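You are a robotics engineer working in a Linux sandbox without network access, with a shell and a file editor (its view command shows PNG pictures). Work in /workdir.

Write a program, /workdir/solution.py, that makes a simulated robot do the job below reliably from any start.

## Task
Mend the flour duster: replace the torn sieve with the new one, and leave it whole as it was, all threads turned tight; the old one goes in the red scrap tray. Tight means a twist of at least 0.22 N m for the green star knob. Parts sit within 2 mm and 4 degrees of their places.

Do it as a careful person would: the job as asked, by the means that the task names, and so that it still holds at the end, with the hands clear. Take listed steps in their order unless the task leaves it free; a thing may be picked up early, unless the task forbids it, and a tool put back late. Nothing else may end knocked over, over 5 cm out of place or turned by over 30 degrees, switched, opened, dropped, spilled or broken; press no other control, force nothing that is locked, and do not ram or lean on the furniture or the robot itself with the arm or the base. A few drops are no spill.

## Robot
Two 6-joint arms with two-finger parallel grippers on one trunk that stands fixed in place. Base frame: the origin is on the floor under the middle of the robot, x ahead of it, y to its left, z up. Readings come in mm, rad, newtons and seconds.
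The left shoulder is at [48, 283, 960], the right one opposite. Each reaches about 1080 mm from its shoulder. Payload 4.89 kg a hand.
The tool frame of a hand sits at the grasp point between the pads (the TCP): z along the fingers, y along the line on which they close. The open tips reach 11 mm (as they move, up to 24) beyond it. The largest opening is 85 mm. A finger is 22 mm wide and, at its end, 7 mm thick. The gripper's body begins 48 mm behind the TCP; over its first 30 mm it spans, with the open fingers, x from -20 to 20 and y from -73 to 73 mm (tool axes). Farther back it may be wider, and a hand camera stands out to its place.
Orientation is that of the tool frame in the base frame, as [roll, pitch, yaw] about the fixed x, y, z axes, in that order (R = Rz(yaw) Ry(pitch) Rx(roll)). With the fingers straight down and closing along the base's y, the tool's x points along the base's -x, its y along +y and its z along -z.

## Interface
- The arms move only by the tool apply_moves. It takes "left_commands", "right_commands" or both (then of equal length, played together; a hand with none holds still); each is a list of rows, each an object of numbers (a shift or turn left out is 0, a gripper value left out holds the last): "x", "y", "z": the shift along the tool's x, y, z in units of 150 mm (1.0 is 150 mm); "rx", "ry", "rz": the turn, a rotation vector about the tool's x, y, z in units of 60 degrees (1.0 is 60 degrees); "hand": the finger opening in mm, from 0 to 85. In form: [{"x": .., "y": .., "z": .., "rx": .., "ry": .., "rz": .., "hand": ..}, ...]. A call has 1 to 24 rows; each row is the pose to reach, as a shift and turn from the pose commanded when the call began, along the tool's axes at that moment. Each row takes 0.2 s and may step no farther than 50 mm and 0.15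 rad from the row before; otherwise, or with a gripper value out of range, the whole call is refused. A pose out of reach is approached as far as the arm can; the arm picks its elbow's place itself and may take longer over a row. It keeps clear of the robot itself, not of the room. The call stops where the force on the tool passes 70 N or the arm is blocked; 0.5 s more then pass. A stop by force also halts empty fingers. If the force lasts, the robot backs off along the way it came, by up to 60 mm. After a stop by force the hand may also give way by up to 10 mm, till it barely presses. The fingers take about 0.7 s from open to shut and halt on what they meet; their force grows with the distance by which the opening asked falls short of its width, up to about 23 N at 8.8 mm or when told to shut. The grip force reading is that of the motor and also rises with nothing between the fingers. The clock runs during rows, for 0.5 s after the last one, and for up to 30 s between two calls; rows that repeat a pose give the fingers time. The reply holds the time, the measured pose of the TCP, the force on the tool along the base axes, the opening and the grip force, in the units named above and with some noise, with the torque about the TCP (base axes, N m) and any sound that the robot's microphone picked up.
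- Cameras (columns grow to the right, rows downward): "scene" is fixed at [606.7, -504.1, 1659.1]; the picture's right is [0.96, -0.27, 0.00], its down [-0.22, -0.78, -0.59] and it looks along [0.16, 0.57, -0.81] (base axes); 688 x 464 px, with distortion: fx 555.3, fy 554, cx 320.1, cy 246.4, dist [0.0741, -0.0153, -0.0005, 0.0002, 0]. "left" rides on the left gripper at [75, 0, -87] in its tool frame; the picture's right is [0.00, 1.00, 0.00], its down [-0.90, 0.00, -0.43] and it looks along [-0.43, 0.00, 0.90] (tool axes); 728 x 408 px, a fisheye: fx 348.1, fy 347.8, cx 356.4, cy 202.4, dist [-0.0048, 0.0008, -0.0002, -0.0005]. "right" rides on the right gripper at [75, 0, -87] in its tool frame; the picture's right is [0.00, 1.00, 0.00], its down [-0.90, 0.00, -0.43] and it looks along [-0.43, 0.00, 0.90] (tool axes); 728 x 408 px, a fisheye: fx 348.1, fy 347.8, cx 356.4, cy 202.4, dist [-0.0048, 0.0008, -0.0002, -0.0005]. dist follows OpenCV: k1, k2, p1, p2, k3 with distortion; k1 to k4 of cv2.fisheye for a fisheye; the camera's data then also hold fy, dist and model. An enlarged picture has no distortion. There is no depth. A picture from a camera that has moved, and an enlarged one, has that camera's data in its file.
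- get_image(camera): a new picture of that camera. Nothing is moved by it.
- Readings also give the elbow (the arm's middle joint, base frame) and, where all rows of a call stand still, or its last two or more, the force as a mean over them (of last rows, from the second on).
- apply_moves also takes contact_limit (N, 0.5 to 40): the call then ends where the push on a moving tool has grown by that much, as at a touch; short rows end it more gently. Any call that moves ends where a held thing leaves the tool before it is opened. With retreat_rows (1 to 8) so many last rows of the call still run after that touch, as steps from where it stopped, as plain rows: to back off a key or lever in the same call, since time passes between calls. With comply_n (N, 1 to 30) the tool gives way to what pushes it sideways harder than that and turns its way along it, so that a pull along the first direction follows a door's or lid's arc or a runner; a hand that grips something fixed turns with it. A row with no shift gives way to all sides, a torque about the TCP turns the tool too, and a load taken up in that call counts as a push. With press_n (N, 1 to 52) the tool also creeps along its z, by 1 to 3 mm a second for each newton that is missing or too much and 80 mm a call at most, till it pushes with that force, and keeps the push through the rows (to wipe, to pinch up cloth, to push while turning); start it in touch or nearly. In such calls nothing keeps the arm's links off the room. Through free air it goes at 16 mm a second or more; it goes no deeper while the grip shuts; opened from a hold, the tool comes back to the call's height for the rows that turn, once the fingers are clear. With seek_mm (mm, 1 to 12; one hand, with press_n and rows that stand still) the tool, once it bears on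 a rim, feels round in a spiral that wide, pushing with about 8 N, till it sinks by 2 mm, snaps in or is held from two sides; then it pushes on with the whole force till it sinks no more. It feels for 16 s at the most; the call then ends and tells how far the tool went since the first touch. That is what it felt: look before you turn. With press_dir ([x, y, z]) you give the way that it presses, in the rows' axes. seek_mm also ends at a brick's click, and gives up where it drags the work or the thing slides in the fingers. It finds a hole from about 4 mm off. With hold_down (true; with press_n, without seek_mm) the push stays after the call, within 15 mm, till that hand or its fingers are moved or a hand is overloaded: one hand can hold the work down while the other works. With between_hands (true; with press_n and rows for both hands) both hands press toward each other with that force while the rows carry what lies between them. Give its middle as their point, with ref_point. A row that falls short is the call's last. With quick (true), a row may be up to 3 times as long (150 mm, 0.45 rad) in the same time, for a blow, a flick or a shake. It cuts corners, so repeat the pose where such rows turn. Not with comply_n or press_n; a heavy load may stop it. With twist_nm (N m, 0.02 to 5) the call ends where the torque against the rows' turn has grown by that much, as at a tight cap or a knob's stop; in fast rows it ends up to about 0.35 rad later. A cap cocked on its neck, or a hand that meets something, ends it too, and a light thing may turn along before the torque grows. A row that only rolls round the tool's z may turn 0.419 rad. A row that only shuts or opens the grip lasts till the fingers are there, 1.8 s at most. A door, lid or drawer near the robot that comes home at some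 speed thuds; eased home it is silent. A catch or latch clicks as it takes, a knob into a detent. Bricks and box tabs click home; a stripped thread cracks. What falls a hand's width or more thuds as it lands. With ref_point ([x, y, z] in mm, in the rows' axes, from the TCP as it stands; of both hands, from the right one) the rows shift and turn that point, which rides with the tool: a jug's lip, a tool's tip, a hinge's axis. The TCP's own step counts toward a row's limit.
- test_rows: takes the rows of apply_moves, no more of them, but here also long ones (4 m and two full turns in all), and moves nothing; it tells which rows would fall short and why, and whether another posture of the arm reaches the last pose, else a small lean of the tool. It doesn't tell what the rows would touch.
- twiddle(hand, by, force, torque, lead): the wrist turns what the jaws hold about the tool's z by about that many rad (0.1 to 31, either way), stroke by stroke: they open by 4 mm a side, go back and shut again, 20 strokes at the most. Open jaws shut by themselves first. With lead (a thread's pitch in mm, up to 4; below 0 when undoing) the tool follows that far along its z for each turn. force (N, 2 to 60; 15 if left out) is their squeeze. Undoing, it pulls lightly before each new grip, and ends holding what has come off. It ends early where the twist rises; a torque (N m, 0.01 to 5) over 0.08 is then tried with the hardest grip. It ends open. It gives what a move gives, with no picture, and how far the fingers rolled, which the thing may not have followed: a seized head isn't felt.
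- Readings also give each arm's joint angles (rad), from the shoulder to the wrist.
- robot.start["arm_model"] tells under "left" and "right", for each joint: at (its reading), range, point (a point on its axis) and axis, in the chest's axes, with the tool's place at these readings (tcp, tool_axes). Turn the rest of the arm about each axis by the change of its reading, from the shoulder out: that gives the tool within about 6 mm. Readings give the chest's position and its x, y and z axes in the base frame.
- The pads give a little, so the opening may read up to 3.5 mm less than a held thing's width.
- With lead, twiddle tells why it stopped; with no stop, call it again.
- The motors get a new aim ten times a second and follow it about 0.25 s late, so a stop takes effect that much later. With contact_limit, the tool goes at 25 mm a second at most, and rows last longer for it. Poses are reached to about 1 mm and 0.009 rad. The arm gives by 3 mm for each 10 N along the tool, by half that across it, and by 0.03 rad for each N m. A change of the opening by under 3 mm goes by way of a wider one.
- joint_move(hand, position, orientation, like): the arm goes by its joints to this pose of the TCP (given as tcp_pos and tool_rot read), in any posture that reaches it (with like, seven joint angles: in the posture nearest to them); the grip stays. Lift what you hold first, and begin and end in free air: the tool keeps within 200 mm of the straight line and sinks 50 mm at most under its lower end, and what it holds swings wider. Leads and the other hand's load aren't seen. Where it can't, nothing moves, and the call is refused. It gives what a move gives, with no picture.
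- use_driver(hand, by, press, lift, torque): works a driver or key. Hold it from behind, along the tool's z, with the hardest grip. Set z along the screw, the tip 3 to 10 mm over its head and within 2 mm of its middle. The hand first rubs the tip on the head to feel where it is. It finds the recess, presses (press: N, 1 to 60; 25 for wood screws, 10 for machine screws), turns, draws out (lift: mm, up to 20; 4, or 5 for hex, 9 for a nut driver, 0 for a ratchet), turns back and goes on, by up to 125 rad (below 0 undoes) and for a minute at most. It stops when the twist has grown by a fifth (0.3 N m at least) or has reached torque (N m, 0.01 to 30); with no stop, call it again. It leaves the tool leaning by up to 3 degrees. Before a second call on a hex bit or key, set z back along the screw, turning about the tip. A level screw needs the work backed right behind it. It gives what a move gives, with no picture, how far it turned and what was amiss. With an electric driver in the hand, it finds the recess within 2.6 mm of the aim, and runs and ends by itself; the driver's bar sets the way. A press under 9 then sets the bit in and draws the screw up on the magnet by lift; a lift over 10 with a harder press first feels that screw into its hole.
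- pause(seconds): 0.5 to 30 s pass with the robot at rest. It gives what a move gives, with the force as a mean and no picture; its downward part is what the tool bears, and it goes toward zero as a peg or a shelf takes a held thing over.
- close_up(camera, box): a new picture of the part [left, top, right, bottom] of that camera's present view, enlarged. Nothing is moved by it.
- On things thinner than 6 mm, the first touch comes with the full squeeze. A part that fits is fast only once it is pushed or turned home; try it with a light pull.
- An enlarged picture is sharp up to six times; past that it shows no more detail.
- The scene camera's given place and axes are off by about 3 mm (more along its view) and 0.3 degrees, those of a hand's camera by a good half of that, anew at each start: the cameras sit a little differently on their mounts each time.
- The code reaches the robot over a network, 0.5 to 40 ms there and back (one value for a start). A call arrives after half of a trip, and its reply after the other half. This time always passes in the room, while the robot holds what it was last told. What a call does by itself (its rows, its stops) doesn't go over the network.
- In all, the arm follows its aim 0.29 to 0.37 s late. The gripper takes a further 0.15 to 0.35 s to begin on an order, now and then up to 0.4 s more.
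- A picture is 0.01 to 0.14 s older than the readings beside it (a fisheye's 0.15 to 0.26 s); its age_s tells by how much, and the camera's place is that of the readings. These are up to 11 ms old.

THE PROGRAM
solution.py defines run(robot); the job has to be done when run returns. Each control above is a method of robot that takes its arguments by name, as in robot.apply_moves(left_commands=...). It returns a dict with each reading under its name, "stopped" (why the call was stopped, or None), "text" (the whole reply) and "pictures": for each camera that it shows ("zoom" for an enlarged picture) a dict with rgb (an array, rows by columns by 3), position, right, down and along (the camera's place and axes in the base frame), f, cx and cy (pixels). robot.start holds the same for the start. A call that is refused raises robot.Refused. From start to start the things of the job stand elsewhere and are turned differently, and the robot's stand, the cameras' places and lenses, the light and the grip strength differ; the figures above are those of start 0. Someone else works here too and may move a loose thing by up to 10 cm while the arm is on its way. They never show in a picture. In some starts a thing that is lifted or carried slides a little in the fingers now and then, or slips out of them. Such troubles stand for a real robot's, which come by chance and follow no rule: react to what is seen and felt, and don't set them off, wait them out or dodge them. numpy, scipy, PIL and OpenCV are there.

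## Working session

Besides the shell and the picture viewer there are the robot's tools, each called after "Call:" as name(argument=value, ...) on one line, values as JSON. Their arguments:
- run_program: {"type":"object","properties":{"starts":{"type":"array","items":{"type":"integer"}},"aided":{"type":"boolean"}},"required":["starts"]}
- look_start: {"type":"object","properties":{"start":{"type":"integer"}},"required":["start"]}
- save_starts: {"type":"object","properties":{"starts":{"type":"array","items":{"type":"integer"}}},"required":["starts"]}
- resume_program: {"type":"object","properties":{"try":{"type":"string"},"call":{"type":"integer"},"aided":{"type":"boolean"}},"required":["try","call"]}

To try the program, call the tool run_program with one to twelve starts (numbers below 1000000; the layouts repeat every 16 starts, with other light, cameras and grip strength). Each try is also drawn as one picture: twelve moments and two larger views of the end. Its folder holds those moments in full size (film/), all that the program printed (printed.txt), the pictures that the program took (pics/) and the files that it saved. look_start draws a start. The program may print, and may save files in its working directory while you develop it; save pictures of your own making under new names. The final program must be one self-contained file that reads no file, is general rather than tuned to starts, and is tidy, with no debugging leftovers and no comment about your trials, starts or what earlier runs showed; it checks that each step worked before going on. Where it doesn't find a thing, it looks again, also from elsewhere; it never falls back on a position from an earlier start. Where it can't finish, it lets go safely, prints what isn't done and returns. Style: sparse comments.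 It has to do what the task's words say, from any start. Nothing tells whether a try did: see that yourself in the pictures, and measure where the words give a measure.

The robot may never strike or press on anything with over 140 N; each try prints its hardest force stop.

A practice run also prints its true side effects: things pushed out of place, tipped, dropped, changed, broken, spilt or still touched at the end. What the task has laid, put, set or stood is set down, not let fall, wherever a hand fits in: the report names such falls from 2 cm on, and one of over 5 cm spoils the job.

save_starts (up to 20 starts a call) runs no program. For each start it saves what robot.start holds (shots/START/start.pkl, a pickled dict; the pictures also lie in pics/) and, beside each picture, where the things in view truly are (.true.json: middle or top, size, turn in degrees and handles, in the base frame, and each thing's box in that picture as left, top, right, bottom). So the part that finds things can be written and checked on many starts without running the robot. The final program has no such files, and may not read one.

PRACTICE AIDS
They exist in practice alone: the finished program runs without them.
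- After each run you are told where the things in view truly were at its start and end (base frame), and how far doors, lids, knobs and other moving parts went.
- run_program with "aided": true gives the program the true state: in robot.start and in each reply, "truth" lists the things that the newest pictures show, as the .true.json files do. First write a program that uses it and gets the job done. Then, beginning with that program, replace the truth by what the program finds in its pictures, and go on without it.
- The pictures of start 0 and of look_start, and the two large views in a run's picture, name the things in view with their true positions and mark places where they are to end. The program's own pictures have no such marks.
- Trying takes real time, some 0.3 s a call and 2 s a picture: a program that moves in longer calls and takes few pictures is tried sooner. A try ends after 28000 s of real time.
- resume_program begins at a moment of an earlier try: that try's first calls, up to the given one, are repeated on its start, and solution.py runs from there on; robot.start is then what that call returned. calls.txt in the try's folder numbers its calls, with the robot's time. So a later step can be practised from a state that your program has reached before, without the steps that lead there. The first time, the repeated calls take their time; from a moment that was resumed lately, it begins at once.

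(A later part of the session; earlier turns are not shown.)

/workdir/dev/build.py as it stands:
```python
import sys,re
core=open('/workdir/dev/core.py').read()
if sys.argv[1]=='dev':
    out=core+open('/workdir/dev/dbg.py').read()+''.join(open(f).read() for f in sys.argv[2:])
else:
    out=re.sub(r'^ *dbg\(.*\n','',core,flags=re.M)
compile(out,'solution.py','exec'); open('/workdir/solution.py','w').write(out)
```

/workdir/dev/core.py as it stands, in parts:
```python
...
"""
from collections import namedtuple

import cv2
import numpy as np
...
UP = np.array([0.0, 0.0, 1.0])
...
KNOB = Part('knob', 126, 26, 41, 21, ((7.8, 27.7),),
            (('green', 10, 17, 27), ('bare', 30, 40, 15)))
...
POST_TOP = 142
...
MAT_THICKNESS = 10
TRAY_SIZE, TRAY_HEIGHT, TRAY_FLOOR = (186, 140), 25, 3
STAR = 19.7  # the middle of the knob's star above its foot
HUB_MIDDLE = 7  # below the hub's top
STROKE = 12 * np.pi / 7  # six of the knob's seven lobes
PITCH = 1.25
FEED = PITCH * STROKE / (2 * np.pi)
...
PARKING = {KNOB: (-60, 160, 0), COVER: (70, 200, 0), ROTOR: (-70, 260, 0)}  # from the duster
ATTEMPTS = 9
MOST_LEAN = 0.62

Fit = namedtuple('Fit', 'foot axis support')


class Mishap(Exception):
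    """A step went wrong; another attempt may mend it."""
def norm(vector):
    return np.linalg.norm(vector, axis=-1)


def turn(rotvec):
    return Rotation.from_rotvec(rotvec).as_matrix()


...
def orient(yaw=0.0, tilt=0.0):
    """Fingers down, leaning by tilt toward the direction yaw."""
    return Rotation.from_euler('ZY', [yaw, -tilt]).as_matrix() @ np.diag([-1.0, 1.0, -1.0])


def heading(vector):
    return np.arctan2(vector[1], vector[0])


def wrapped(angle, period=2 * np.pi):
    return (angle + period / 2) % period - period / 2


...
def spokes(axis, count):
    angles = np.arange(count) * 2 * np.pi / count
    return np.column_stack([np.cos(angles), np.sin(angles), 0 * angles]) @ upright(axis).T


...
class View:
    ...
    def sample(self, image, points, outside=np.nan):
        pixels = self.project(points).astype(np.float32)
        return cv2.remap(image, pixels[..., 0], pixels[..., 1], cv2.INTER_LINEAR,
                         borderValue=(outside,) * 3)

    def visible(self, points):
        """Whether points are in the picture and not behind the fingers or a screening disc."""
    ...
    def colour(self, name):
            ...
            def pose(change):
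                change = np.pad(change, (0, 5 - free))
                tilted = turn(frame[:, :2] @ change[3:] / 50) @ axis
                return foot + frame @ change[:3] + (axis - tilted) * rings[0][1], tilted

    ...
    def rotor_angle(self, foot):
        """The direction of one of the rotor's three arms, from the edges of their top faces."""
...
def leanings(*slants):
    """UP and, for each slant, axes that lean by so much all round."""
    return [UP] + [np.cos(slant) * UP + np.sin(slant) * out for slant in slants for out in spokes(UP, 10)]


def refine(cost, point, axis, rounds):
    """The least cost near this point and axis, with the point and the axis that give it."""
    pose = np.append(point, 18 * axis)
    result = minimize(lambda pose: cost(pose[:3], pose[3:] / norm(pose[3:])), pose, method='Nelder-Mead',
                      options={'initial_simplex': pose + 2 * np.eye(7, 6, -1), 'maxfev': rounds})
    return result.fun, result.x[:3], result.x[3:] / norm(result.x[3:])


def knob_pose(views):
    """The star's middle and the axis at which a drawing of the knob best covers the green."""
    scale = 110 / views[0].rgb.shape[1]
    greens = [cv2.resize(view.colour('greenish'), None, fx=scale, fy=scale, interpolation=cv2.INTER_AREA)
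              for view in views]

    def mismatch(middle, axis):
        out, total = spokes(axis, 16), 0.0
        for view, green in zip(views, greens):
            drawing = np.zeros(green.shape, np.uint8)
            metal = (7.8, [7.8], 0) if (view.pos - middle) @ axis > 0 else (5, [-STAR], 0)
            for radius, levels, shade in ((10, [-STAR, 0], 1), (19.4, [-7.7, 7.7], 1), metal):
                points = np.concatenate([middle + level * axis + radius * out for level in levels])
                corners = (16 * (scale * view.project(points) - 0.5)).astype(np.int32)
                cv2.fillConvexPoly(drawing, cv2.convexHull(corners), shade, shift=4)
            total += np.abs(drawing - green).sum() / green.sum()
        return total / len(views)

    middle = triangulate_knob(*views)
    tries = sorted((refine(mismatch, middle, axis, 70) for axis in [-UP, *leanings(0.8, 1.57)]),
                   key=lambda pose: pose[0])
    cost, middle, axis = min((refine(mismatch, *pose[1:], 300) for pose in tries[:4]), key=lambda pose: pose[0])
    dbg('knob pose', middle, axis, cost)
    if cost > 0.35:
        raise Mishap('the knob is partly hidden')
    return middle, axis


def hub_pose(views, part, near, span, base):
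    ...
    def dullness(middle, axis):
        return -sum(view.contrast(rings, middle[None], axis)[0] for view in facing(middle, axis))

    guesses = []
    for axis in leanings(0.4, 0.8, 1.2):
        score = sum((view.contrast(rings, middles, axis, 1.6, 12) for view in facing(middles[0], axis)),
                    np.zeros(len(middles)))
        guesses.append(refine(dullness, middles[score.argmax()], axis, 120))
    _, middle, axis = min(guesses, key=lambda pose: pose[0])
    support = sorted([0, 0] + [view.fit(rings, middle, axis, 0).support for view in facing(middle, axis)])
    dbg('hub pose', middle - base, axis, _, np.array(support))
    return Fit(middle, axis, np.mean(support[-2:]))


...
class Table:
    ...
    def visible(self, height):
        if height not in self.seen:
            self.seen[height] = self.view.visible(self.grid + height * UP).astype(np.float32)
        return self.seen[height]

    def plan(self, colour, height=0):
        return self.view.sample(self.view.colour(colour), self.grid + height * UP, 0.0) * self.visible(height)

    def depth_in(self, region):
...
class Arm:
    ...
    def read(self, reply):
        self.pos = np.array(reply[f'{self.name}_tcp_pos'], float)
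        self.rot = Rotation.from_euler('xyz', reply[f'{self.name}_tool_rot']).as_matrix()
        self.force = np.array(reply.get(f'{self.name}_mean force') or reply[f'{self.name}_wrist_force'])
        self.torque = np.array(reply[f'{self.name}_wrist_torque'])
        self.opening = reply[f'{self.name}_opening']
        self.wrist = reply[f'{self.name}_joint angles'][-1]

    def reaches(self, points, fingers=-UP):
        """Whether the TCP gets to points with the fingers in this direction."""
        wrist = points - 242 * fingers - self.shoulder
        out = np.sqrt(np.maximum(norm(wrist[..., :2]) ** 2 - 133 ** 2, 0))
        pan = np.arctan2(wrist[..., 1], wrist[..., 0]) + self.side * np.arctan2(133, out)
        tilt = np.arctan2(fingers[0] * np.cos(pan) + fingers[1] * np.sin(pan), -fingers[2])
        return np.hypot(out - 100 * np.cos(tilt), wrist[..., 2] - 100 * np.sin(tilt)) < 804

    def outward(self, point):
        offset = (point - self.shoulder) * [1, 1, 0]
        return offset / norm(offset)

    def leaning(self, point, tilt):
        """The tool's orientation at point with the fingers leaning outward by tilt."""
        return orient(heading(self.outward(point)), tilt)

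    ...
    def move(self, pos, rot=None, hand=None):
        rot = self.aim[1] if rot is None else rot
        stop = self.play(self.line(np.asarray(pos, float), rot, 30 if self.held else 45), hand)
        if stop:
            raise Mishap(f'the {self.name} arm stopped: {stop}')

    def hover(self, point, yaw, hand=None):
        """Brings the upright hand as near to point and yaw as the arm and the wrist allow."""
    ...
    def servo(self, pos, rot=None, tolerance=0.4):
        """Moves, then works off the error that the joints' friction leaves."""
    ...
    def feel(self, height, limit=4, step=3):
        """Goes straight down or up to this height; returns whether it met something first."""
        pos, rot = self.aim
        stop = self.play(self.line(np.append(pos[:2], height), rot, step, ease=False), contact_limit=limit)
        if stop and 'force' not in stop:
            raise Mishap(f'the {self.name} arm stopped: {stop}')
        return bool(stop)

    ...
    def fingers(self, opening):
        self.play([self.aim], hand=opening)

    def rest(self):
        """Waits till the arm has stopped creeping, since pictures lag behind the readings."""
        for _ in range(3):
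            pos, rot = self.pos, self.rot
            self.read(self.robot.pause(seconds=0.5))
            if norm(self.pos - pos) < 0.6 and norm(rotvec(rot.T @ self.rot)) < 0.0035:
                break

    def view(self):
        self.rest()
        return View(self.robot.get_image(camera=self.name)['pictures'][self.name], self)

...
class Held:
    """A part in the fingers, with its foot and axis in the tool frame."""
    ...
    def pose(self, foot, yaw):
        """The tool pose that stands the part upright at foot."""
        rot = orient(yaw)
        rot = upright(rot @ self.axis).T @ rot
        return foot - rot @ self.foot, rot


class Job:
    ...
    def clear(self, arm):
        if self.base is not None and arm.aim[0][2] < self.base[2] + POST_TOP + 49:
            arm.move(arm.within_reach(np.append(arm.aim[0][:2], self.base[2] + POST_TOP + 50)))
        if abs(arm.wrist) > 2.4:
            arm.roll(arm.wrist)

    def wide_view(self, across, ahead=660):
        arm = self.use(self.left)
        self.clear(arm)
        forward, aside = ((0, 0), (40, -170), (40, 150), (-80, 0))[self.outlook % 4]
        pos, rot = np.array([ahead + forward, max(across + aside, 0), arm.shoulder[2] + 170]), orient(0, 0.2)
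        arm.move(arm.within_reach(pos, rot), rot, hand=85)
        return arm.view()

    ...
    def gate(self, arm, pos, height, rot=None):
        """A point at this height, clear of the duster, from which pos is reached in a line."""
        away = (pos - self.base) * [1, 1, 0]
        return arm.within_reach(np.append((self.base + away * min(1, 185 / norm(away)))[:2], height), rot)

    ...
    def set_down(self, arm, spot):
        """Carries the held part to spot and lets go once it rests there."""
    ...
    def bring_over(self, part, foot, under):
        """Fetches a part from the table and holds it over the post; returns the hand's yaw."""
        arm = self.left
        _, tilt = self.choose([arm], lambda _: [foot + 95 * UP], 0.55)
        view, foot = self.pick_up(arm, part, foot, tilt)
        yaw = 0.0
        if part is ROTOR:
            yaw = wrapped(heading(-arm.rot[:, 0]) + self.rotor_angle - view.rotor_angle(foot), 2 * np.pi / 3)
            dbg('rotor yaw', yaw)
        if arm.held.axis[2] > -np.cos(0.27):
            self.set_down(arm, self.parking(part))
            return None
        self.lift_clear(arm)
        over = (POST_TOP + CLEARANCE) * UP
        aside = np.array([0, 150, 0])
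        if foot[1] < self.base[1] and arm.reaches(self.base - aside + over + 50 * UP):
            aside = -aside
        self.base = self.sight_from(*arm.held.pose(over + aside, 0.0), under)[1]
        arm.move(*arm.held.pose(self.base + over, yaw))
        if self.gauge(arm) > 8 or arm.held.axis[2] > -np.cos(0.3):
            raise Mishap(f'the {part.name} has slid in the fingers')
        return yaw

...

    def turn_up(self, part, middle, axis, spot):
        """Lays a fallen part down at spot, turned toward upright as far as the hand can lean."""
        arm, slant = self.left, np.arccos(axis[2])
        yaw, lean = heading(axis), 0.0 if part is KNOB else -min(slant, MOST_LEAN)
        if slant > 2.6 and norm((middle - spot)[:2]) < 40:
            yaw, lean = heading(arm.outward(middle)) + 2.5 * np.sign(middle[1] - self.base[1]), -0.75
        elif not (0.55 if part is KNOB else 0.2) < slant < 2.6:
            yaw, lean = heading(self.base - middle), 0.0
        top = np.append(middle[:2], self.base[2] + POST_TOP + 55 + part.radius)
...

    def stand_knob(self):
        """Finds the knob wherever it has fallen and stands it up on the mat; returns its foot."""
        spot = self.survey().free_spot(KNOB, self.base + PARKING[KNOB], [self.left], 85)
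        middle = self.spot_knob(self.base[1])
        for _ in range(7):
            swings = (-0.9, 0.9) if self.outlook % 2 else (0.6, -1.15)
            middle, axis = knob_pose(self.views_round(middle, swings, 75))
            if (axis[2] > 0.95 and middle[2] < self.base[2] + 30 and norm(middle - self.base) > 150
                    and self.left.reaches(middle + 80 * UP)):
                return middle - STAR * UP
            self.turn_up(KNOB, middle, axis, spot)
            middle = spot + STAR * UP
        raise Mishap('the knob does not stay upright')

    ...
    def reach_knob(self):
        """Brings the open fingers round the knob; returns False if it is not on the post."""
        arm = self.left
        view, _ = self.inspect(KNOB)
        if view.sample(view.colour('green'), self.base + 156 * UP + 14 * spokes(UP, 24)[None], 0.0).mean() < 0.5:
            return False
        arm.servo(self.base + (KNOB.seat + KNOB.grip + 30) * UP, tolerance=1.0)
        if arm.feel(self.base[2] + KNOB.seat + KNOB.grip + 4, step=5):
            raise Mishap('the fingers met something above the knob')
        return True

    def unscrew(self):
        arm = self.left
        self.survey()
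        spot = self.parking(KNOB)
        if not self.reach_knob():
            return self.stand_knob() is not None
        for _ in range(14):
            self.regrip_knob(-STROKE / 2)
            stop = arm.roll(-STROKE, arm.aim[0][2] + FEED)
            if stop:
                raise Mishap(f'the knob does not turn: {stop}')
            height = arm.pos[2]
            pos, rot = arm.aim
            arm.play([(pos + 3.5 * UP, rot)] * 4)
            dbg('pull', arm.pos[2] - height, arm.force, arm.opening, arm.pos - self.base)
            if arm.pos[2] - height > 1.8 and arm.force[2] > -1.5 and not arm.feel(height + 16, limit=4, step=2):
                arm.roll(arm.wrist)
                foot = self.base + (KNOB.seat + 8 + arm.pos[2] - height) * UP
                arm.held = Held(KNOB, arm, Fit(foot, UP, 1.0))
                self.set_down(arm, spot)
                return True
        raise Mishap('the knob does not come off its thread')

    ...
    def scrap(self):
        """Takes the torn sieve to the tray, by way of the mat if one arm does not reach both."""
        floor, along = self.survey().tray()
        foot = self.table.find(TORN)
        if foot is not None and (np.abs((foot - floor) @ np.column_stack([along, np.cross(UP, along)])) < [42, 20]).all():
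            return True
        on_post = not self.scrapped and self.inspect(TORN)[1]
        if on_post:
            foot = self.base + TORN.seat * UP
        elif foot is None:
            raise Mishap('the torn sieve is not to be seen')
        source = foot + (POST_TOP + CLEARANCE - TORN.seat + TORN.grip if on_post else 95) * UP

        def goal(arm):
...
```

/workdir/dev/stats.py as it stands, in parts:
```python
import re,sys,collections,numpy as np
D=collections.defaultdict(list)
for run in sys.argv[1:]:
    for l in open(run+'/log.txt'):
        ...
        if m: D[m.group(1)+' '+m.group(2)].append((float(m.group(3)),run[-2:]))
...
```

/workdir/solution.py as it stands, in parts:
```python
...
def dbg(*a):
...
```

```bash
cd /workdir; python - <<'E'
p='dev/core.py'; s=open(p).read()
def rep(a,b,n=1):
    global s
    assert s.count(a)==n,(s.count(a),a)
    s=s.replace(a,b)
rep('''ATTEMPTS = 9
MOST_LEAN = 0.62
''','''ATTEMPTS = 9

# The arm: from the TCP to the wrist, the wrist's link and offset, and the usable length of the rest.
HAND, LINK, OFFSET, REACH = 242, 100, 133, 804
FINGERTIPS = 21  # beyond the TCP
MOST_LEAN = 0.62
''')
rep('''        wrist = points - 242 * fingers - self.shoulder
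        out = np.sqrt(np.maximum(norm(wrist[..., :2]) ** 2 - 133 ** 2, 0))
        pan = np.arctan2(wrist[..., 1], wrist[..., 0]) + self.side * np.arctan2(133, out)
''','''        wrist = points - HAND * fingers - self.shoulder
        out = np.sqrt(np.maximum(norm(wrist[..., :2]) ** 2 - OFFSET ** 2, 0))
        pan = np.arctan2(wrist[..., 1], wrist[..., 0]) + self.side * np.arctan2(OFFSET, out)
''')
rep("np.hypot(out - 100 * np.cos(tilt), wrist[..., 2] - 100 * np.sin(tilt)) < 804","np.hypot(out - LINK * np.cos(tilt), wrist[..., 2] - LINK * np.sin(tilt)) < REACH")
rep('''    tries = sorted((refine(mismatch, middle, axis, 70) for axis in [-UP, *leanings(0.8, 1.57)]),
                   key=lambda pose: pose[0])
    cost, middle, axis = min((refine(mismatch, *pose[1:], 300) for pose in tries[:4]), key=lambda pose: pose[0])
''','''    guesses = [refine(mismatch, middle, axis, 70) for axis in [-UP, *leanings(0.8, 1.57)]]
    guesses = [refine(mismatch, *guess[1:], 300) for guess in sorted(guesses, key=itemgetter(0))[:4]]
    cost, middle, axis = min(guesses, key=itemgetter(0))
''')
rep("min(guesses, key=lambda pose: pose[0])","min(guesses, key=itemgetter(0))")
rep("from collections import namedtuple\n","from collections import namedtuple\nfrom operator import itemgetter\n")
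rep('''        return self.view.sample(self.view.colour(colour), self.grid + height * UP, 0.0) * self.visible(height)
''','''        mask = self.view.colour(colour)
        return self.view.sample(mask, self.grid + height * UP, 0.0) * self.visible(height)
''')
rep('''        pos, rot = np.array([ahead + forward, max(across + aside, 0), arm.shoulder[2] + 170]), orient(0, 0.2)
''','''        pos = np.array([ahead + forward, max(across + aside, 0), arm.shoulder[2] + 170])
        rot = orient(0, 0.2)
''')
rep('''            yaw = wrapped(heading(-arm.rot[:, 0]) + self.rotor_angle - view.rotor_angle(foot), 2 * np.pi / 3)
''','''            turned = view.rotor_angle(foot) - self.rotor_angle
            yaw = wrapped(heading(-arm.rot[:, 0]) - turned, 2 * np.pi / 3)
''')
rep(s[s.index("    def turn_up(self"):s.index("    def stand_knob(self")],'''    def grip_fallen(self, part, middle, axis, top, lean):
        """Comes down from top with the hand leaning by lean and shuts on the part's hub or star."""
        arm = self.left
        rot = arm.aim[1] @ turn([0, -lean, 0])
        while not arm.reaches(top + 15 * arm.outward(top), rot[:, 2]):
            rot = turn(0.05 * np.cross(arm.outward(top), UP)) @ rot
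            if rot[:, 2] @ arm.outward(top) > np.sin(MOST_LEAN):
                raise Mishap(f'the {part.name} lies out of reach')
        if part is KNOB:
            tips = middle - (11 if axis[2] > UPSIDE_DOWN else 4.5) * UP + rot @ [11 * (lean < 0), 0, 0]
        else:
            depth = part.rings[0][1] - HUB_MIDDLE - part.grip + FINGERTIPS
            tips = middle - (depth - 8 * norm(axis + rot[:, 2])) * axis
        pos = tips - FINGERTIPS * rot[:, 2]
        arm.servo(np.append(pos[:2], top[2]), rot, tolerance=1.0)
        if arm.feel(pos[2], step=5) and arm.pos[2] > pos[2] + 4:
            raise Mishap(f'the fingers met something beside the {part.name}')
        arm.fingers(0)
        dbg('turn up', part.name, lean, rot[:, 2], arm.pos - pos, arm.opening, arm.force)
        if abs(arm.opening - part.width) > 3.5:
            raise Mishap(f'the fingers missed the {part.name}')

    def turn_up(self, part, middle, axis, spot):
        """Lays a fallen part down at spot, turned toward upright as far as the hand can lean."""
        arm, slant = self.left, np.arccos(axis[2])
        yaw, lean = heading(axis), 0.0 if part is KNOB else -min(slant, MOST_LEAN)
        if axis[2] < UPSIDE_DOWN and norm((middle - spot)[:2]) < 40:
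            # Gripped with the hand leaning inward and let go leaning outward, it tips over.
            yaw, lean = heading(arm.outward(middle)) + 2.5 * np.sign(middle[1] - self.base[1]), -0.75
        elif axis[2] < UPSIDE_DOWN or slant < (0.55 if part is KNOB else 0.2):
            yaw, lean = heading(self.base - middle), 0.0
        top = np.append(middle[:2], self.base[2] + POST_TOP + 55 + part.radius)
        arm.hover(top, yaw, hand=part.width + 19)
        above = arm.aim
        self.grip_fallen(part, middle, axis, top, lean)
        x, _, z = -arm.rot.T @ axis
        lean = np.clip(np.arctan2(x, z), 0, MOST_LEAN)
        up = arm.rot @ orient(0, lean).T @ UP
        height = 14 if part is KNOB else part.rings[0][1] - HUB_MIDDLE
        arm.held = Held(part, arm, Fit(middle - height * up, up, 1.0))
        if arm.feel(top[2], limit=12, step=5):
            raise Mishap(f'the {part.name} is caught')
        arm.move(*above)
        rot = arm.leaning(spot, lean)
        arm.move(self.gate(arm, spot, top[2], rot), rot)
        self.set_down(arm, spot)
        self.clear(arm)

''')
rep("HUB_MIDDLE = 7  # below the hub's top\n","HUB_MIDDLE = 7  # below the hub's top\nUPSIDE_DOWN = -0.85  # the z of a part's axis\n")
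rep('''        if view.sample(view.colour('green'), self.base + 156 * UP + 14 * spokes(UP, 24)[None], 0.0).mean() < 0.5:
''','''        star = self.base + (KNOB.seat + 30) * UP + 14 * spokes(UP, 24)
        if view.sample(view.colour('green'), star[None], 0.0).mean() < 0.5:
''')
rep('''            if arm.pos[2] - height > 1.8 and arm.force[2] > -1.5 and not arm.feel(height + 16, limit=4, step=2):
''','''            loose = arm.pos[2] - height > 1.8 and arm.force[2] > -1.5
            if loose and not arm.feel(height + 16, limit=4, step=2):
''')
rep('''        if foot is not None and (np.abs((foot - floor) @ np.column_stack([along, np.cross(UP, along)])) < [42, 20]).all():
''','''        sides = np.array([along, np.cross(UP, along)])
        if foot is not None and (np.abs(sides @ (foot - floor)) < TRAY_PLAY).all():
''')
rep("TRAY_SIZE, TRAY_HEIGHT, TRAY_FLOOR = (186, 140), 25, 3\n","TRAY_SIZE, TRAY_HEIGHT, TRAY_FLOOR = (186, 140), 25, 3\nTRAY_PLAY = (42, 20)  # of a sieve that lies on the tray's floor\n")
open(p,'w').write(s)
E
awk 'length>104 && !/^ *dbg\(/ {print NR": "length": "$0}' dev/core.py; python dev/build.py final; wc -l solution.py; python -m pyflakes solution.py; python -m pycodestyle --max-line-length=110 solution.py 2>&1 | head; python dev/build.py dev
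```

```text
167: 106:         hue, saturation, value = np.moveaxis(cv2.cvtColor(self.rgb, cv2.COLOR_RGB2HSV).astype(int), -1, 0)
209: 108:                 inner, outer = (self.sample(self.blurred[blur], feet[:, None] + axis * height + out * reach)
294: 106:     return [UP] + [np.cos(slant) * UP + np.sin(slant) * out for slant in slants for out in spokes(UP, 10)]
300: 105:     result = minimize(lambda pose: cost(pose[:3], pose[3:] / norm(pose[3:])), pose, method='Nelder-Mead',
308: 105:     greens = [cv2.resize(view.colour('greenish'), None, fx=scale, fy=scale, interpolation=cv2.INTER_AREA)
334: 105:     """Fits the hub of a part that lies askew within span of near; the fit's foot is the hub's middle."""
359: 106:     support = sorted([0, 0] + [view.fit(rings, middle, axis, 0).support for view in facing(middle, axis)])
418: 107:         score *= np.where(self.mat, 1.0, 0.75 * cv2.dilate(self.mat.astype(np.uint8), np.ones((111, 111))))
557: 107:         stop = self.play(self.line(np.append(pos[:2], height), rot, step, ease=False), contact_limit=limit)
750: 107:             arm.move(self.base + [-110 if arm.held else -70, 130 if arm.held else 0, 310], orient(0, 0.15))
831: 106:         return arm.within_reach(np.append((self.base + away * min(1, 185 / norm(away)))[:2], height), rot)
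1220 solution.py
python3.13: No module named pycodestyle
python3.13: No module named pyflakes
```

Call:
run_program(starts=[56,57,58,59,60,61,62,63,64,65,66,67], aided=true)

```text
start 56: the program ran to its end; ended at 609 s after 418 calls; force stops 0; side effects: none; picture: runs/032_start56/film.png
truly, at the start (base frame, mm): flour duster middle [732.0, 216.0, 821.0], turned -73.0 degrees; new sieve middle [689.0, -79.0, 759.0], turned -39.0 degrees; duster cover middle [737.0, 217.0, 863.0], turned -73.0 degrees; green star knob middle [737.0, 217.0, 889.0], turned -73.0 degrees; red scrap tray top [875.0, -25.0, 753.0], turned -90.0 degrees; red scrap tray middle [875.0, -25.0, 762.0], turned -90.0 degrees
truly, at the end (base frame, mm): flour duster middle [732.0, 216.0, 821.0], turned -73.0 degrees; duster cover middle [738.0, 217.0, 863.0], turned -75.0 degrees; green star knob middle [737.0, 218.0, 889.0], turned 28.0 degrees; torn sieve middle [878.0, -7.0, 763.0], turned -85.0 degrees; red scrap tray top [875.0, -25.0, 753.0], turned -90.0 degrees
Trouble: the new sieve is not where it was
Trouble: the knob has slipped out of the fingers
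The duster is mended.

start 57: the program ran to its end; ended at 589 s after 380 calls; force stops 0; side effects: none; picture: runs/032_start57/film.png
truly, at the start (base frame, mm): flour duster middle [826.0, 305.0, 821.0], turned -94.0 degrees; new sieve middle [670.0, 146.0, 759.0], turned -88.0 degrees; duster cover middle [831.0, 305.0, 863.0], turned -94.0 degrees; green star knob middle [831.0, 305.0, 889.0], turned -94.0 degrees; red scrap tray top [875.0, 25.0, 753.0], turned -90.0 degrees
truly, at the end (base frame, mm): flour duster middle [826.0, 305.0, 821.0], turned -94.0 degrees; duster cover middle [832.0, 304.0, 863.0], turned -94.0 degrees; green star knob middle [831.0, 304.0, 889.0], turned 39.0 degrees; torn sieve middle [875.0, 41.0, 763.0], turned -94.0 degrees; red scrap tray top [875.0, 25.0, 753.0], turned -90.0 degrees
The duster is mended.

start 58: the program ran to its end; ended at 573 s after 364 calls; force stops 0; side effects: none; picture: runs/032_start58/film.png
truly, at the start (base frame, mm): flour duster middle [829.0, 98.0, 821.0], turned -76.0 degrees; new sieve middle [671.0, -103.0, 759.0], turned 46.0 degrees; duster cover middle [834.0, 99.0, 863.0], turned -76.0 degrees; green star knob middle [834.0, 99.0, 889.0], turned -76.0 degrees; red scrap tray top [875.0, -175.0, 753.0], turned -90.0 degrees
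truly, at the end (base frame, mm): flour duster middle [828.0, 98.0, 821.0], turned -76.0 degrees; duster cover middle [834.0, 99.0, 863.0], turned -76.0 degrees; green star knob middle [833.0, 99.0, 889.0], turned 38.0 degrees; torn sieve middle [875.0, -195.0, 763.0], turned -94.0 degrees; red scrap tray top [875.0, -175.0, 753.0], turned -90.0 degrees
Trouble: the new sieve is not where it was
The duster is mended.

start 59: the program ran to its end; ended at 576 s after 384 calls; force stops 0; side effects: none; picture: runs/032_start59/film.png
truly, at the start (base frame, mm): flour duster middle [767.0, 272.0, 821.0], turned -80.0 degrees; new sieve middle [667.0, -73.0, 759.0], turned 57.0 degrees; duster cover middle [772.0, 273.0, 863.0], turned -80.0 degrees; green star knob middle [772.0, 273.0, 889.0], turned -80.0 degrees; red scrap tray top [881.0, -47.0, 753.0], turned -90.0 degrees
truly, at the end (base frame, mm): flour duster middle [767.0, 273.0, 821.0], turned -80.0 degrees; duster cover middle [772.0, 275.0, 863.0], turned -79.0 degrees; green star knob middle [772.0, 274.0, 889.0], turned 37.0 degrees; torn sieve middle [884.0, -30.0, 763.0], turned -98.0 degrees; red scrap tray top [881.0, -46.0, 753.0], turned -90.0 degrees
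The duster is mended.

start 60: the program ran to its end; ended at 565 s after 358 calls; force stops 0; side effects: none; picture: runs/032_start60/film.png
truly, at the start (base frame, mm): flour duster middle [896.0, 314.0, 821.0], turned -110.0 degrees; new sieve middle [783.0, 24.0, 759.0], turned -168.0 degrees; duster cover middle [901.0, 312.0, 863.0], turned -110.0 degrees; green star knob middle [901.0, 312.0, 889.0], turned -110.0 degrees; red scrap tray top [973.0, 16.0, 753.0], turned -90.0 degrees
truly, at the end (base frame, mm): flour duster middle [896.0, 314.0, 821.0], turned -110.0 degrees; duster cover middle [901.0, 311.0, 863.0], turned -109.0 degrees; green star knob middle [901.0, 312.0, 889.0], turned 27.0 degrees; torn sieve middle [975.0, 30.0, 763.0], turned -126.0 degrees; red scrap tray top [973.0, 16.0, 753.0], turned -90.0 degrees
The duster is mended.

start 61: the program ran to its end; ended at 586 s after 374 calls; force stops 0; side effects: none; picture: runs/032_start61/film.png
truly, at the start (base frame, mm): flour duster middle [843.0, 115.0, 821.0], turned -119.0 degrees; new sieve middle [762.0, -145.0, 759.0], turned -160.0 degrees; duster cover middle [847.0, 113.0, 863.0], turned -119.0 degrees; green star knob middle [847.0, 113.0, 889.0], turned -119.0 degrees; red scrap tray top [923.0, -105.0, 753.0], turned -91.0 degrees
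truly, at the end (base frame, mm): flour duster middle [843.0, 115.0, 821.0], turned -119.0 degrees; duster cover middle [848.0, 113.0, 863.0], turned -117.0 degrees; green star knob middle [847.0, 113.0, 889.0], turned -1.0 degrees; torn sieve middle [925.0, -127.0, 763.0], turned -134.0 degrees; red scrap tray top [923.0, -105.0, 753.0], turned -91.0 degrees
The duster is mended.

start 62: the program ran to its end; ended at 575 s after 382 calls; force stops 0; side effects: none; picture: runs/032_start62/film.png
truly, at the start (base frame, mm): flour duster middle [774.0, 232.0, 821.0], turned -71.0 degrees; new sieve middle [683.0, 62.0, 759.0], turned -95.0 degrees; duster cover middle [779.0, 234.0, 863.0], turned -71.0 degrees; green star knob middle [779.0, 234.0, 889.0], turned -71.0 degrees; red scrap tray top [875.0, -25.0, 753.0], turned -90.0 degrees
truly, at the end (base frame, mm): flour duster middle [774.0, 231.0, 821.0], turned -71.0 degrees; duster cover middle [780.0, 233.0, 863.0], turned -75.0 degrees; green star knob middle [779.0, 233.0, 889.0], turned 53.0 degrees; torn sieve middle [879.0, -7.0, 763.0], turned -78.0 degrees; red scrap tray top [875.0, -25.0, 753.0], turned -90.0 degrees
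Trouble: the cover has slipped out of the fingers
The duster is mended.

start 63: the program ran to its end; ended at 551 s after 349 calls; force stops 0; side effects: none; picture: runs/032_start63/film.png
truly, at the start (base frame, mm): flour duster middle [727.0, 122.0, 821.0], turned -78.0 degrees; new sieve middle [675.0, -54.0, 759.0], turned -22.0 degrees; duster cover middle [732.0, 124.0, 863.0], turned -78.0 degrees; green star knob middle [732.0, 124.0, 889.0], turned -78.0 degrees; red scrap tray top [868.0, -119.0, 753.0], turned -90.0 degrees
truly, at the end (base frame, mm): flour duster middle [728.0, 122.0, 821.0], turned -78.0 degrees; duster cover middle [733.0, 123.0, 863.0], turned -77.0 degrees; green star knob middle [733.0, 123.0, 889.0], turned 37.0 degrees; torn sieve middle [869.0, -140.0, 763.0], turned -78.0 degrees; red scrap tray top [868.0, -120.0, 753.0], turned -90.0 degrees
The duster is mended.

start 64: the program ran to its end; ended at 579 s after 375 calls; force stops 0; side effects: none; picture: runs/032_start64/film.png
truly, at the start (base frame, mm): flour duster middle [776.0, 133.0, 821.0], turned -129.0 degrees; new sieve middle [701.0, -68.0, 759.0], turned -72.0 degrees; duster cover middle [780.0, 129.0, 863.0], turned -129.0 degrees; green star knob middle [780.0, 129.0, 889.0], turned -129.0 degrees; red scrap tray top [873.0, -173.0, 753.0], turned -90.0 degrees
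truly, at the end (base frame, mm): flour duster middle [776.0, 132.0, 821.0], turned -129.0 degrees; duster cover middle [780.0, 129.0, 863.0], turned -134.0 degrees; green star knob middle [780.0, 129.0, 889.0], turned -11.0 degrees; torn sieve middle [876.0, -192.0, 763.0], turned -151.0 degrees; red scrap tray top [873.0, -173.0, 753.0], turned -90.0 degrees
The duster is mended.

start 65: the program ran to its end; ended at 594 s after 383 calls; force stops 0; side effects: none; picture: runs/032_start65/film.png
truly, at the start (base frame, mm): flour duster middle [817.0, 107.0, 821.0], turned -119.0 degrees; new sieve middle [705.0, -219.0, 759.0], turned 111.0 degrees; duster cover middle [821.0, 105.0, 863.0], turned -119.0 degrees; green star knob middle [821.0, 105.0, 889.0], turned -119.0 degrees; red scrap tray top [920.0, -190.0, 753.0], turned -90.0 degrees
truly, at the end (base frame, mm): flour duster middle [817.0, 107.0, 821.0], turned -119.0 degrees; duster cover middle [821.0, 106.0, 863.0], turned -119.0 degrees; green star knob middle [821.0, 105.0, 889.0], turned 2.0 degrees; torn sieve middle [923.0, -209.0, 763.0], turned -140.0 degrees; red scrap tray top [920.0, -190.0, 753.0], turned -90.0 degrees
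The duster is mended.

start 66: the program ran to its end; ended at 556 s after 373 calls; force stops 0; side effects: none; picture: runs/032_start66/film.png
truly, at the start (base frame, mm): flour duster middle [772.0, 149.0, 821.0], turned -59.0 degrees; new sieve middle [672.0, -56.0, 759.0], turned -120.0 degrees; duster cover middle [776.0, 152.0, 863.0], turned -59.0 degrees; green star knob middle [776.0, 152.0, 889.0], turned -59.0 degrees; red scrap tray top [878.0, -131.0, 753.0], turned -90.0 degrees
truly, at the end (base frame, mm): flour duster middle [772.0, 149.0, 821.0], turned -59.0 degrees; duster cover middle [776.0, 152.0, 863.0], turned -59.0 degrees; green star knob middle [776.0, 152.0, 889.0], turned 60.0 degrees; torn sieve middle [880.0, -151.0, 763.0], turned -80.0 degrees; red scrap tray top [878.0, -131.0, 753.0], turned -90.0 degrees
The duster is mended.

start 67: the program ran to its end; ended at 554 s after 357 calls; force stops 0; side effects: none; picture: runs/032_start67/film.png
truly, at the start (base frame, mm): flour duster middle [839.0, 115.0, 821.0], turned -47.0 degrees; new sieve middle [769.0, -178.0, 759.0], turned -77.0 degrees; duster cover middle [843.0, 118.0, 863.0], turned -47.0 degrees; green star knob middle [843.0, 118.0, 889.0], turned -47.0 degrees; red scrap tray top [925.0, -125.0, 753.0], turned -90.0 degrees
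truly, at the end (base frame, mm): flour duster middle [840.0, 115.0, 821.0], turned -47.0 degrees; duster cover middle [844.0, 118.0, 863.0], turned -46.0 degrees; green star knob middle [843.0, 118.0, 889.0], turned 56.0 degrees; torn sieve middle [929.0, -145.0, 763.0], turned -64.0 degrees; red scrap tray top [925.0, -125.0, 753.0], turned -90.0 degrees
The duster is mended.
```

```bash
cd /workdir; cp dev/core.py dev/core_v5.py; python dev/stats.py runs/032_start*; grep -h "tight " runs/032_start*/log.txt | cut -c1-200; python /tmp/slips.py | grep "^032"; sed -n '/DONE put the cover back/,$p' runs/032_start56/log.txt | cut -c1-170 | head -60
```

```text
cal                  67 median 0.97 low 0.92(56) 0.92(57) 0.92(61) 0.92(62) 0.92(64) 0.92(65)
calibrated           12 median 0.093 low 0.073(63) 0.079(60) 0.079(65) 0.079(66) 0.088(57) 0.089(64)
find cover           25 median 0.932 low 0.113(62) 0.114(58) 0.146(61) 0.155(59) 0.17(63) 0.228(66)
find knob            12 median 0.99 low 0.97(57) 0.981(59) 0.982(64) 0.986(65) 0.987(60) 0.99(58)
find new sieve       14 median 0.951 low 0.909(64) 0.916(59) 0.92(60) 0.92(67) 0.925(61) 0.927(65)
find rotor           24 median 0.81 low 0.181(61) 0.249(67) 0.252(62) 0.26(58) 0.263(63) 0.266(59)
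find torn sieve      36 median 0.754 low 0.146(63) 0.151(59) 0.159(57) 0.17(66) 0.171(64) 0.181(65)
gauge again          24 median 0.963 low 0.813(63) 0.842(63) 0.843(67) 0.885(65) 0.891(62) 0.896(64)
gauge cover          24 median 0.941 low 0.392(56) 0.79(61) 0.886(58) 0.903(65) 0.909(64) 0.914(58)
gauge knob           24 median 1.0 low 1(56) 1(56) 1(57) 1(57) 1(58) 1(58)
gauge new sieve      12 median 0.844 low 0.692(63) 0.786(65) 0.792(66) 0.796(61) 0.804(56) 0.842(59)
gauge rotor          24 median 0.919 low 0.793(65) 0.82(65) 0.863(64) 0.865(57) 0.869(63) 0.871(62)
gauge torn sieve     12 median 0.782 low 0.532(67) 0.55(64) 0.554(58) 0.6(63) 0.683(60) 0.721(65)
hover cover          13 median 0.943 low 0.918(56) 0.918(59) 0.923(62) 0.932(57) 0.938(58) 0.938(63)
hover knob           13 median 1.0 low 1(56) 1(56) 1(57) 1(58) 1(59) 1(60)
hover new sieve      14 median 0.802 low 0.113(58) 0.204(56) 0.759(61) 0.781(58) 0.782(56) 0.795(60)
hover rotor          12 median 0.951 low 0.903(56) 0.91(65) 0.917(62) 0.944(67) 0.951(57) 0.951(58)
in hand              50 median 0.925 low 0.683(66) 0.758(61) 0.76(63) 0.775(59) 0.779(56) 0.788(67)
inspect cover        24 median 0.917 low 0.875(62) 0.875(67) 0.889(56) 0.889(58) 0.889(61) 0.889(61)
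inspect knob         49 median 1.0 low 0.153(56) 1(56) 1(56) 1(56) 1(56) 1(57)
inspect new sieve    12 median 0.694 low 0.611(65) 0.646(56) 0.681(62) 0.681(66) 0.688(67) 0.694(57)
inspect rotor        24 median 0.681 low 0.542(57) 0.583(67) 0.597(67) 0.611(65) 0.625(65) 0.639(56)
inspect torn sieve   12 median 0.861 low 0.826(62) 0.826(65) 0.847(63) 0.847(66) 0.854(57) 0.854(61)
off cover            24 median -0.06 low -0.15(64) -0.12(59) -0.11(57) -0.11(64) -0.11(66) -0.11(67)
off knob             49 median -0.57 low -4.82(56) -0.86(65) -0.85(65) -0.85(66) -0.85(66) -0.85(66)
off new sieve        12 median -0.59 low -0.74(60) -0.73(57) -0.7(64) -0.66(59) -0.64(67) -0.61(61)
off rotor            24 median -0.19 low -0.91(57) -0.84(63) -0.82(62) -0.73(66) -0.7(65) -0.69(56)
off torn sieve       12 median -0.04 low -0.08(65) -0.07(62) -0.06(59) -0.06(63) -0.05(58) -0.05(67)
sight None           12 median 0.875 low 0.782(59) 0.829(57) 0.833(63) 0.847(64) 0.854(66) 0.856(56)
sight cover          36 median 0.884 low 0.732(65) 0.741(66) 0.745(65) 0.759(63) 0.778(66) 0.792(59)
sight knob           49 median 0.972 low 0.889(65) 0.903(65) 0.903(65) 0.903(67) 0.903(67) 0.917(64)
sight new sieve      24 median 0.847 low 0.741(59) 0.81(64) 0.815(66) 0.819(56) 0.819(63) 0.824(58)
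sight rotor          36 median 0.861 low 0.815(63) 0.829(65) 0.833(58) 0.833(63) 0.833(63) 0.833(65)
sight torn sieve     24 median 0.87 low 0.778(63) 0.829(59) 0.836(58) 0.843(67) 0.852(63) 0.856(64)
tries cover          15 median 0 low -1(62) -1(64) -1(65) 0(56) 0(57) 0(58)
tries knob           14 median 0 low -1(56) -1(59) 0(56) 0(57) 0(58) 0(59)
tries new sieve      13 median 0 low -1(57) 0(56) 0(57) 0(58) 0(59) 0(60)
tries rotor          12 median 0 low 0(56) 0(57) 0(58) 0(59) 0(60) 0(61)
[410 599] tight the twist at the wrist rose to the torque asked for -0.279 62.100
[372 579] tight the twist at the wrist rose to the torque asked for 0.728 62.200
[356 562] tight the twist at the wrist rose to the torque asked for -0.082 62.200
[376 566] tight the twist at the wrist rose to the torque asked for 0.684 61.200
[350 554] tight the twist at the wrist rose to the torque asked for 0.482 61.800
[365 574] tight the twist at the wrist rose to the torque asked for -0.216 62.000
[374 565] tight the twist at the wrist rose to the torque asked for -0.333 62.400
[341 541] tight the twist at the wrist rose to the torque asked for -0.012 60.900
[367 569] tight the twist at the wrist rose to the torque asked for -0.401 61.900
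[375 582] tight the twist at the wrist rose to the torque asked for -0.058 62.500
[365 546] tight the twist at the wrist rose to the torque asked for -0.089 62.400
[349 544] tight the twist at the wrist rose to the torque asked for -0.148 61.500
032_start62 251 grasp cover dt 4 dn 4 from [ 70. 200.  63.] to [ 61. 174. 203.] rows 6 -> [ 64. 187.  13.] tilt ['0']
[290 411] DONE put the cover back
[293 414] find knob [671.05 376.03 750.47] 0.996
[297 419] hover knob [674.95 378.09 750.47] [3.9  2.06 0.  ] 1.000
[302 426]       truth green star knob [675.0, 378.0, 764.0] 72.000 1 [750.0, 778.0]
[302 426] grasp knob 41.400 [0.08 0.2  0.22]
[304 427] in hand [0.05 0.53 0.  ] [0. 0. 1.] 1.000
[305 428]       truth green star knob [687.0, 379.0, 766.0] 73.000 14 [745.0, 786.0]
[305 428] PRINT Trouble: the knob has slipped out of the fingers
[306 429]       truth green star knob [684.0, 378.0, 763.0] 67.000 0 [750.0, 777.0]
[311 436] sight knob [-0.28  0.18  0.  ] 1.000
[311 436] inspect knob [-2.54  4.1   0.  ] 0.153
[329 454] knob pose [683.14 379.19 770.15] [ 0.05 -0.04  1.  ] 0.182
[333 460] hover knob [683.34 378.63 750.45] [ 0.2  -0.56  0.  ] 1.000
[338 466]       truth green star knob [684.0, 379.0, 764.0] 67.000 1 [750.0, 777.0]
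[338 466] grasp knob 42.000 [0.02 0.07 0.06]
[340 468] in hand [-0.02  1.42  0.  ] [0. 0. 1.] 1.000
[341 468]       truth green star knob [683.0, 378.0, 795.0] 67.000 1 [781.0, 808.0]
[342 470]       truth green star knob [685.0, 380.0, 934.0] 67.000 1 [920.0, 947.0]
[343 472]       truth green star knob [738.0, 366.0, 933.0] 67.000 1 [920.0, 947.0]
[345 473] sight cover [ 1.35 -0.23  0.  ] 0.833
[346 475]       truth green star knob [735.0, 217.0, 934.0] 67.000 0 [920.0, 948.0]
[347 476]       truth green star knob [735.0, 217.0, 933.0] 67.000 1 [920.0, 947.0]
[348 477]       truth green star knob [735.0, 217.0, 933.0] 67.000 0 [920.0, 947.0]
[349 477] gauge knob [ 0.2  -0.02  0.  ] 1.000
[350 478]       truth green star knob [736.0, 218.0, 933.0] 67.000 1 [920.0, 947.0]
[351 478]       truth green star knob [738.0, 217.0, 933.0] 67.000 0 [919.0, 947.0]
[352 479]       truth green star knob [737.0, 218.0, 934.0] 67.000 1 [921.0, 948.0]
[353 481]       truth green star knob [737.0, 218.0, 910.0] 67.000 0 [896.0, 924.0]
[354 482]       truth green star knob [737.0, 217.0, 909.0] 67.000 0 [895.0, 923.0]
[354 482] start [ -0.1    0.22 145.17]
[355 483]       truth green star knob [738.0, 218.0, 904.0] 67.000 1 [890.0, 918.0]
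[355 483] slide knob 0 True [  0.54   0.62 140.77] [-0.1 -1.   0.1]
[356 487]       truth new sieve [738.0, 217.0, 827.0] -40.000 0 [818.0, 836.0]
[356 487]       truth green star knob [737.0, 217.0, 897.0] 67.000 0 [883.0, 910.0]
[356 487] wiggled [ -0.41   0.27 133.57] [-2.5 -1.9  4.7]
[358 488]       truth green star knob [737.0, 217.0, 897.0] 67.000 0 [883.0, 911.0]
[359 489]       truth green star knob [737.0, 217.0, 899.0] 67.000 0 [885.0, 912.0]
[360 490]       truth green star knob [738.0, 217.0, 897.0] 67.000 0 [883.0, 911.0]
[360 490] slide knob 1 True [  0.14   0.15 133.58] [-5.2  0.4  2.4]
[361 493]       truth green star knob [737.0, 217.0, 896.0] -92.000 0 [883.0, 910.0]
[367 505]       truth green star knob [737.0, 217.0, 895.0] -41.000 0 [882.0, 909.0]
[367 505] turn None -2.686 [ 0.06 -0.01  0.03] [-0.9 -3.8  2.3] 42.100
[373 517]       truth green star knob [737.0, 217.0, 894.0] 11.000 0 [881.0, 908.0]
[373 517] turn None -2.690 [ 0.02 -0.03  0.03] [-0.7 -5.   3.6] 42.000
[376 525]       truth green star knob [737.0, 218.0, 894.0] 11.000 0 [881.0, 908.0]
[377 528]       truth new sieve [738.0, 218.0, 827.0] -40.000 0 [818.0, 836.0]
[377 528]       truth green star knob [737.0, 218.0, 893.0] 62.000 0 [880.0, 907.0]
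[377 528] turn None -2.695 [ 0.03 -0.06  0.01] [-1.1 -4.4  0.2] 41.900
[380 535]       truth green star knob [737.0, 217.0, 893.0] 62.000 0 [880.0, 907.0]
[381 539]       truth green star knob [737.0, 218.0, 892.0] 113.000 0 [879.0, 906.0]
[381 539] turn None -2.690 [-0.03 -0.04  0.07] [-3.5 -4.6 -0.3] 41.700
[385 549]       truth green star knob [737.0, 218.0, 891.0] 165.000 0 [878.0, 905.0]
[385 549] turn None -2.684 [0.04 0.06 0.02] [-1.3 -4.4  1.7] 41.900
[391 562]       truth green star knob [737.0, 218.0, 890.0] -144.000 0 [877.0, 904.0]
[391 562] turn None -2.686 [-0.18 -0.21  0.02] [-1.7 -2.2  2.1] 42.100
[395 571]    >> apply_moves ['stopped in row 10 (left hand): the torque grew by the amount asked; the commanded pose is now the measured one']
[395 571]       truth green star knob [737.0, 218.0, 889.0] 45.000 0 [876.0, 903.0]
[395 571] turn stopped in row 10 (l -0.342 [-0.16  0.14 -0.14] [-1.2  1.5 -0.5] 41.900
[400 576] sight knob [0.42 0.13 0.  ] 0.972
[400 576] inspect knob [-0.42  0.32  0.  ] 1.000
```

View /workdir/runs/032_start56/film.png

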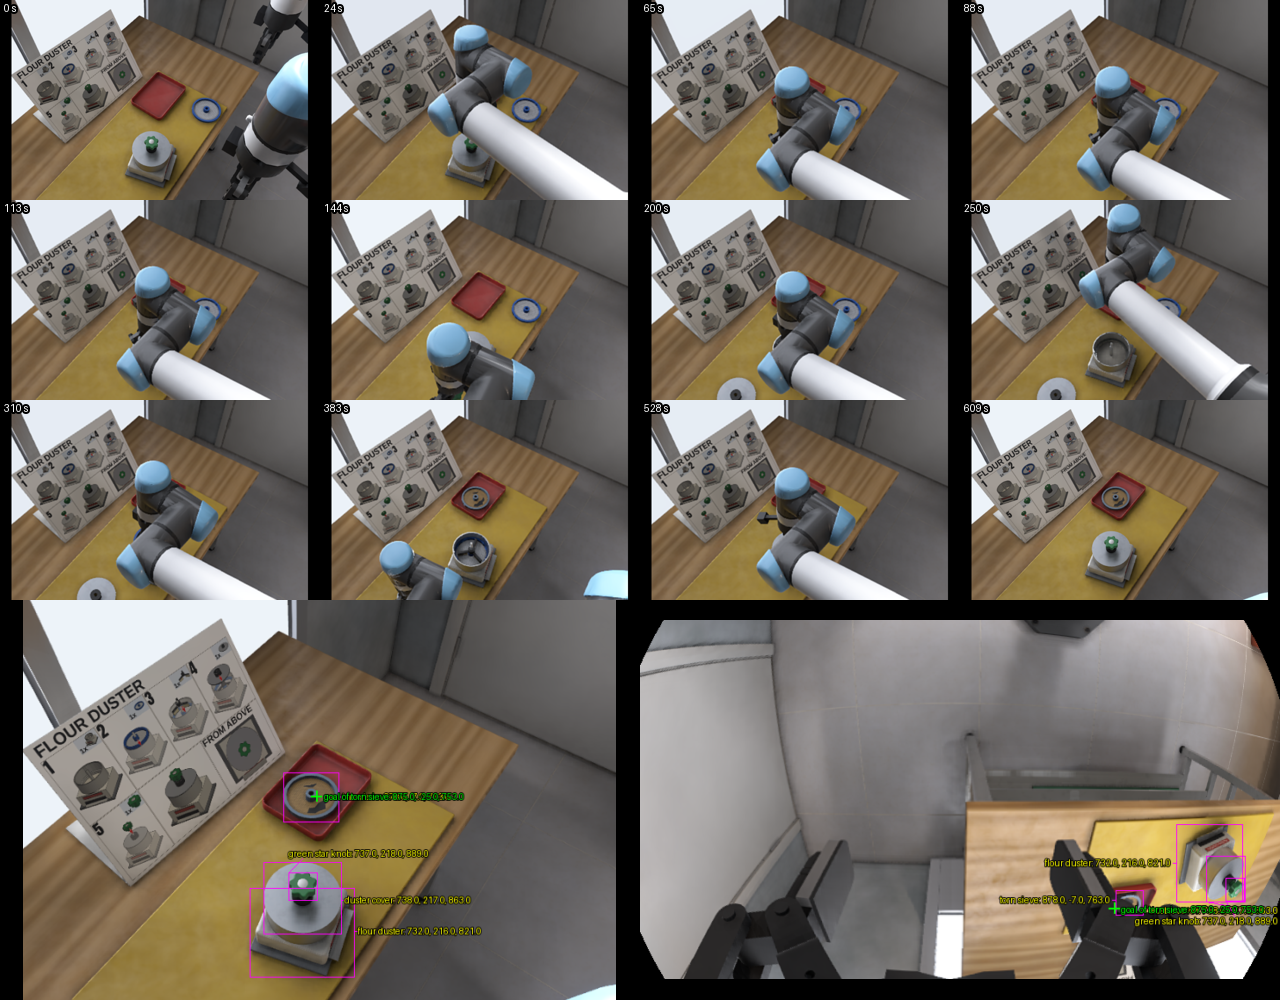

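```bash
cd /workdir && cat dev/build.py && python dev/build.py final && wc -l solution.py && grep -n "dbg\|truth\|open(\|pickle\|imwrite" solution.py; python -m py_compile solution.py && echo ok
```

```text
import sys,re
core=open('/workdir/dev/core.py').read()
if sys.argv[1]=='dev':
    out=core+open('/workdir/dev/dbg.py').read()+''.join(open(f).read() for f in sys.argv[2:])
else:
    out=re.sub(r'^ *dbg\(.*\n','',core,flags=re.M)
compile(out,'solution.py','exec'); open('/workdir/solution.py','w').write(out)
1220 solution.py
ok
```

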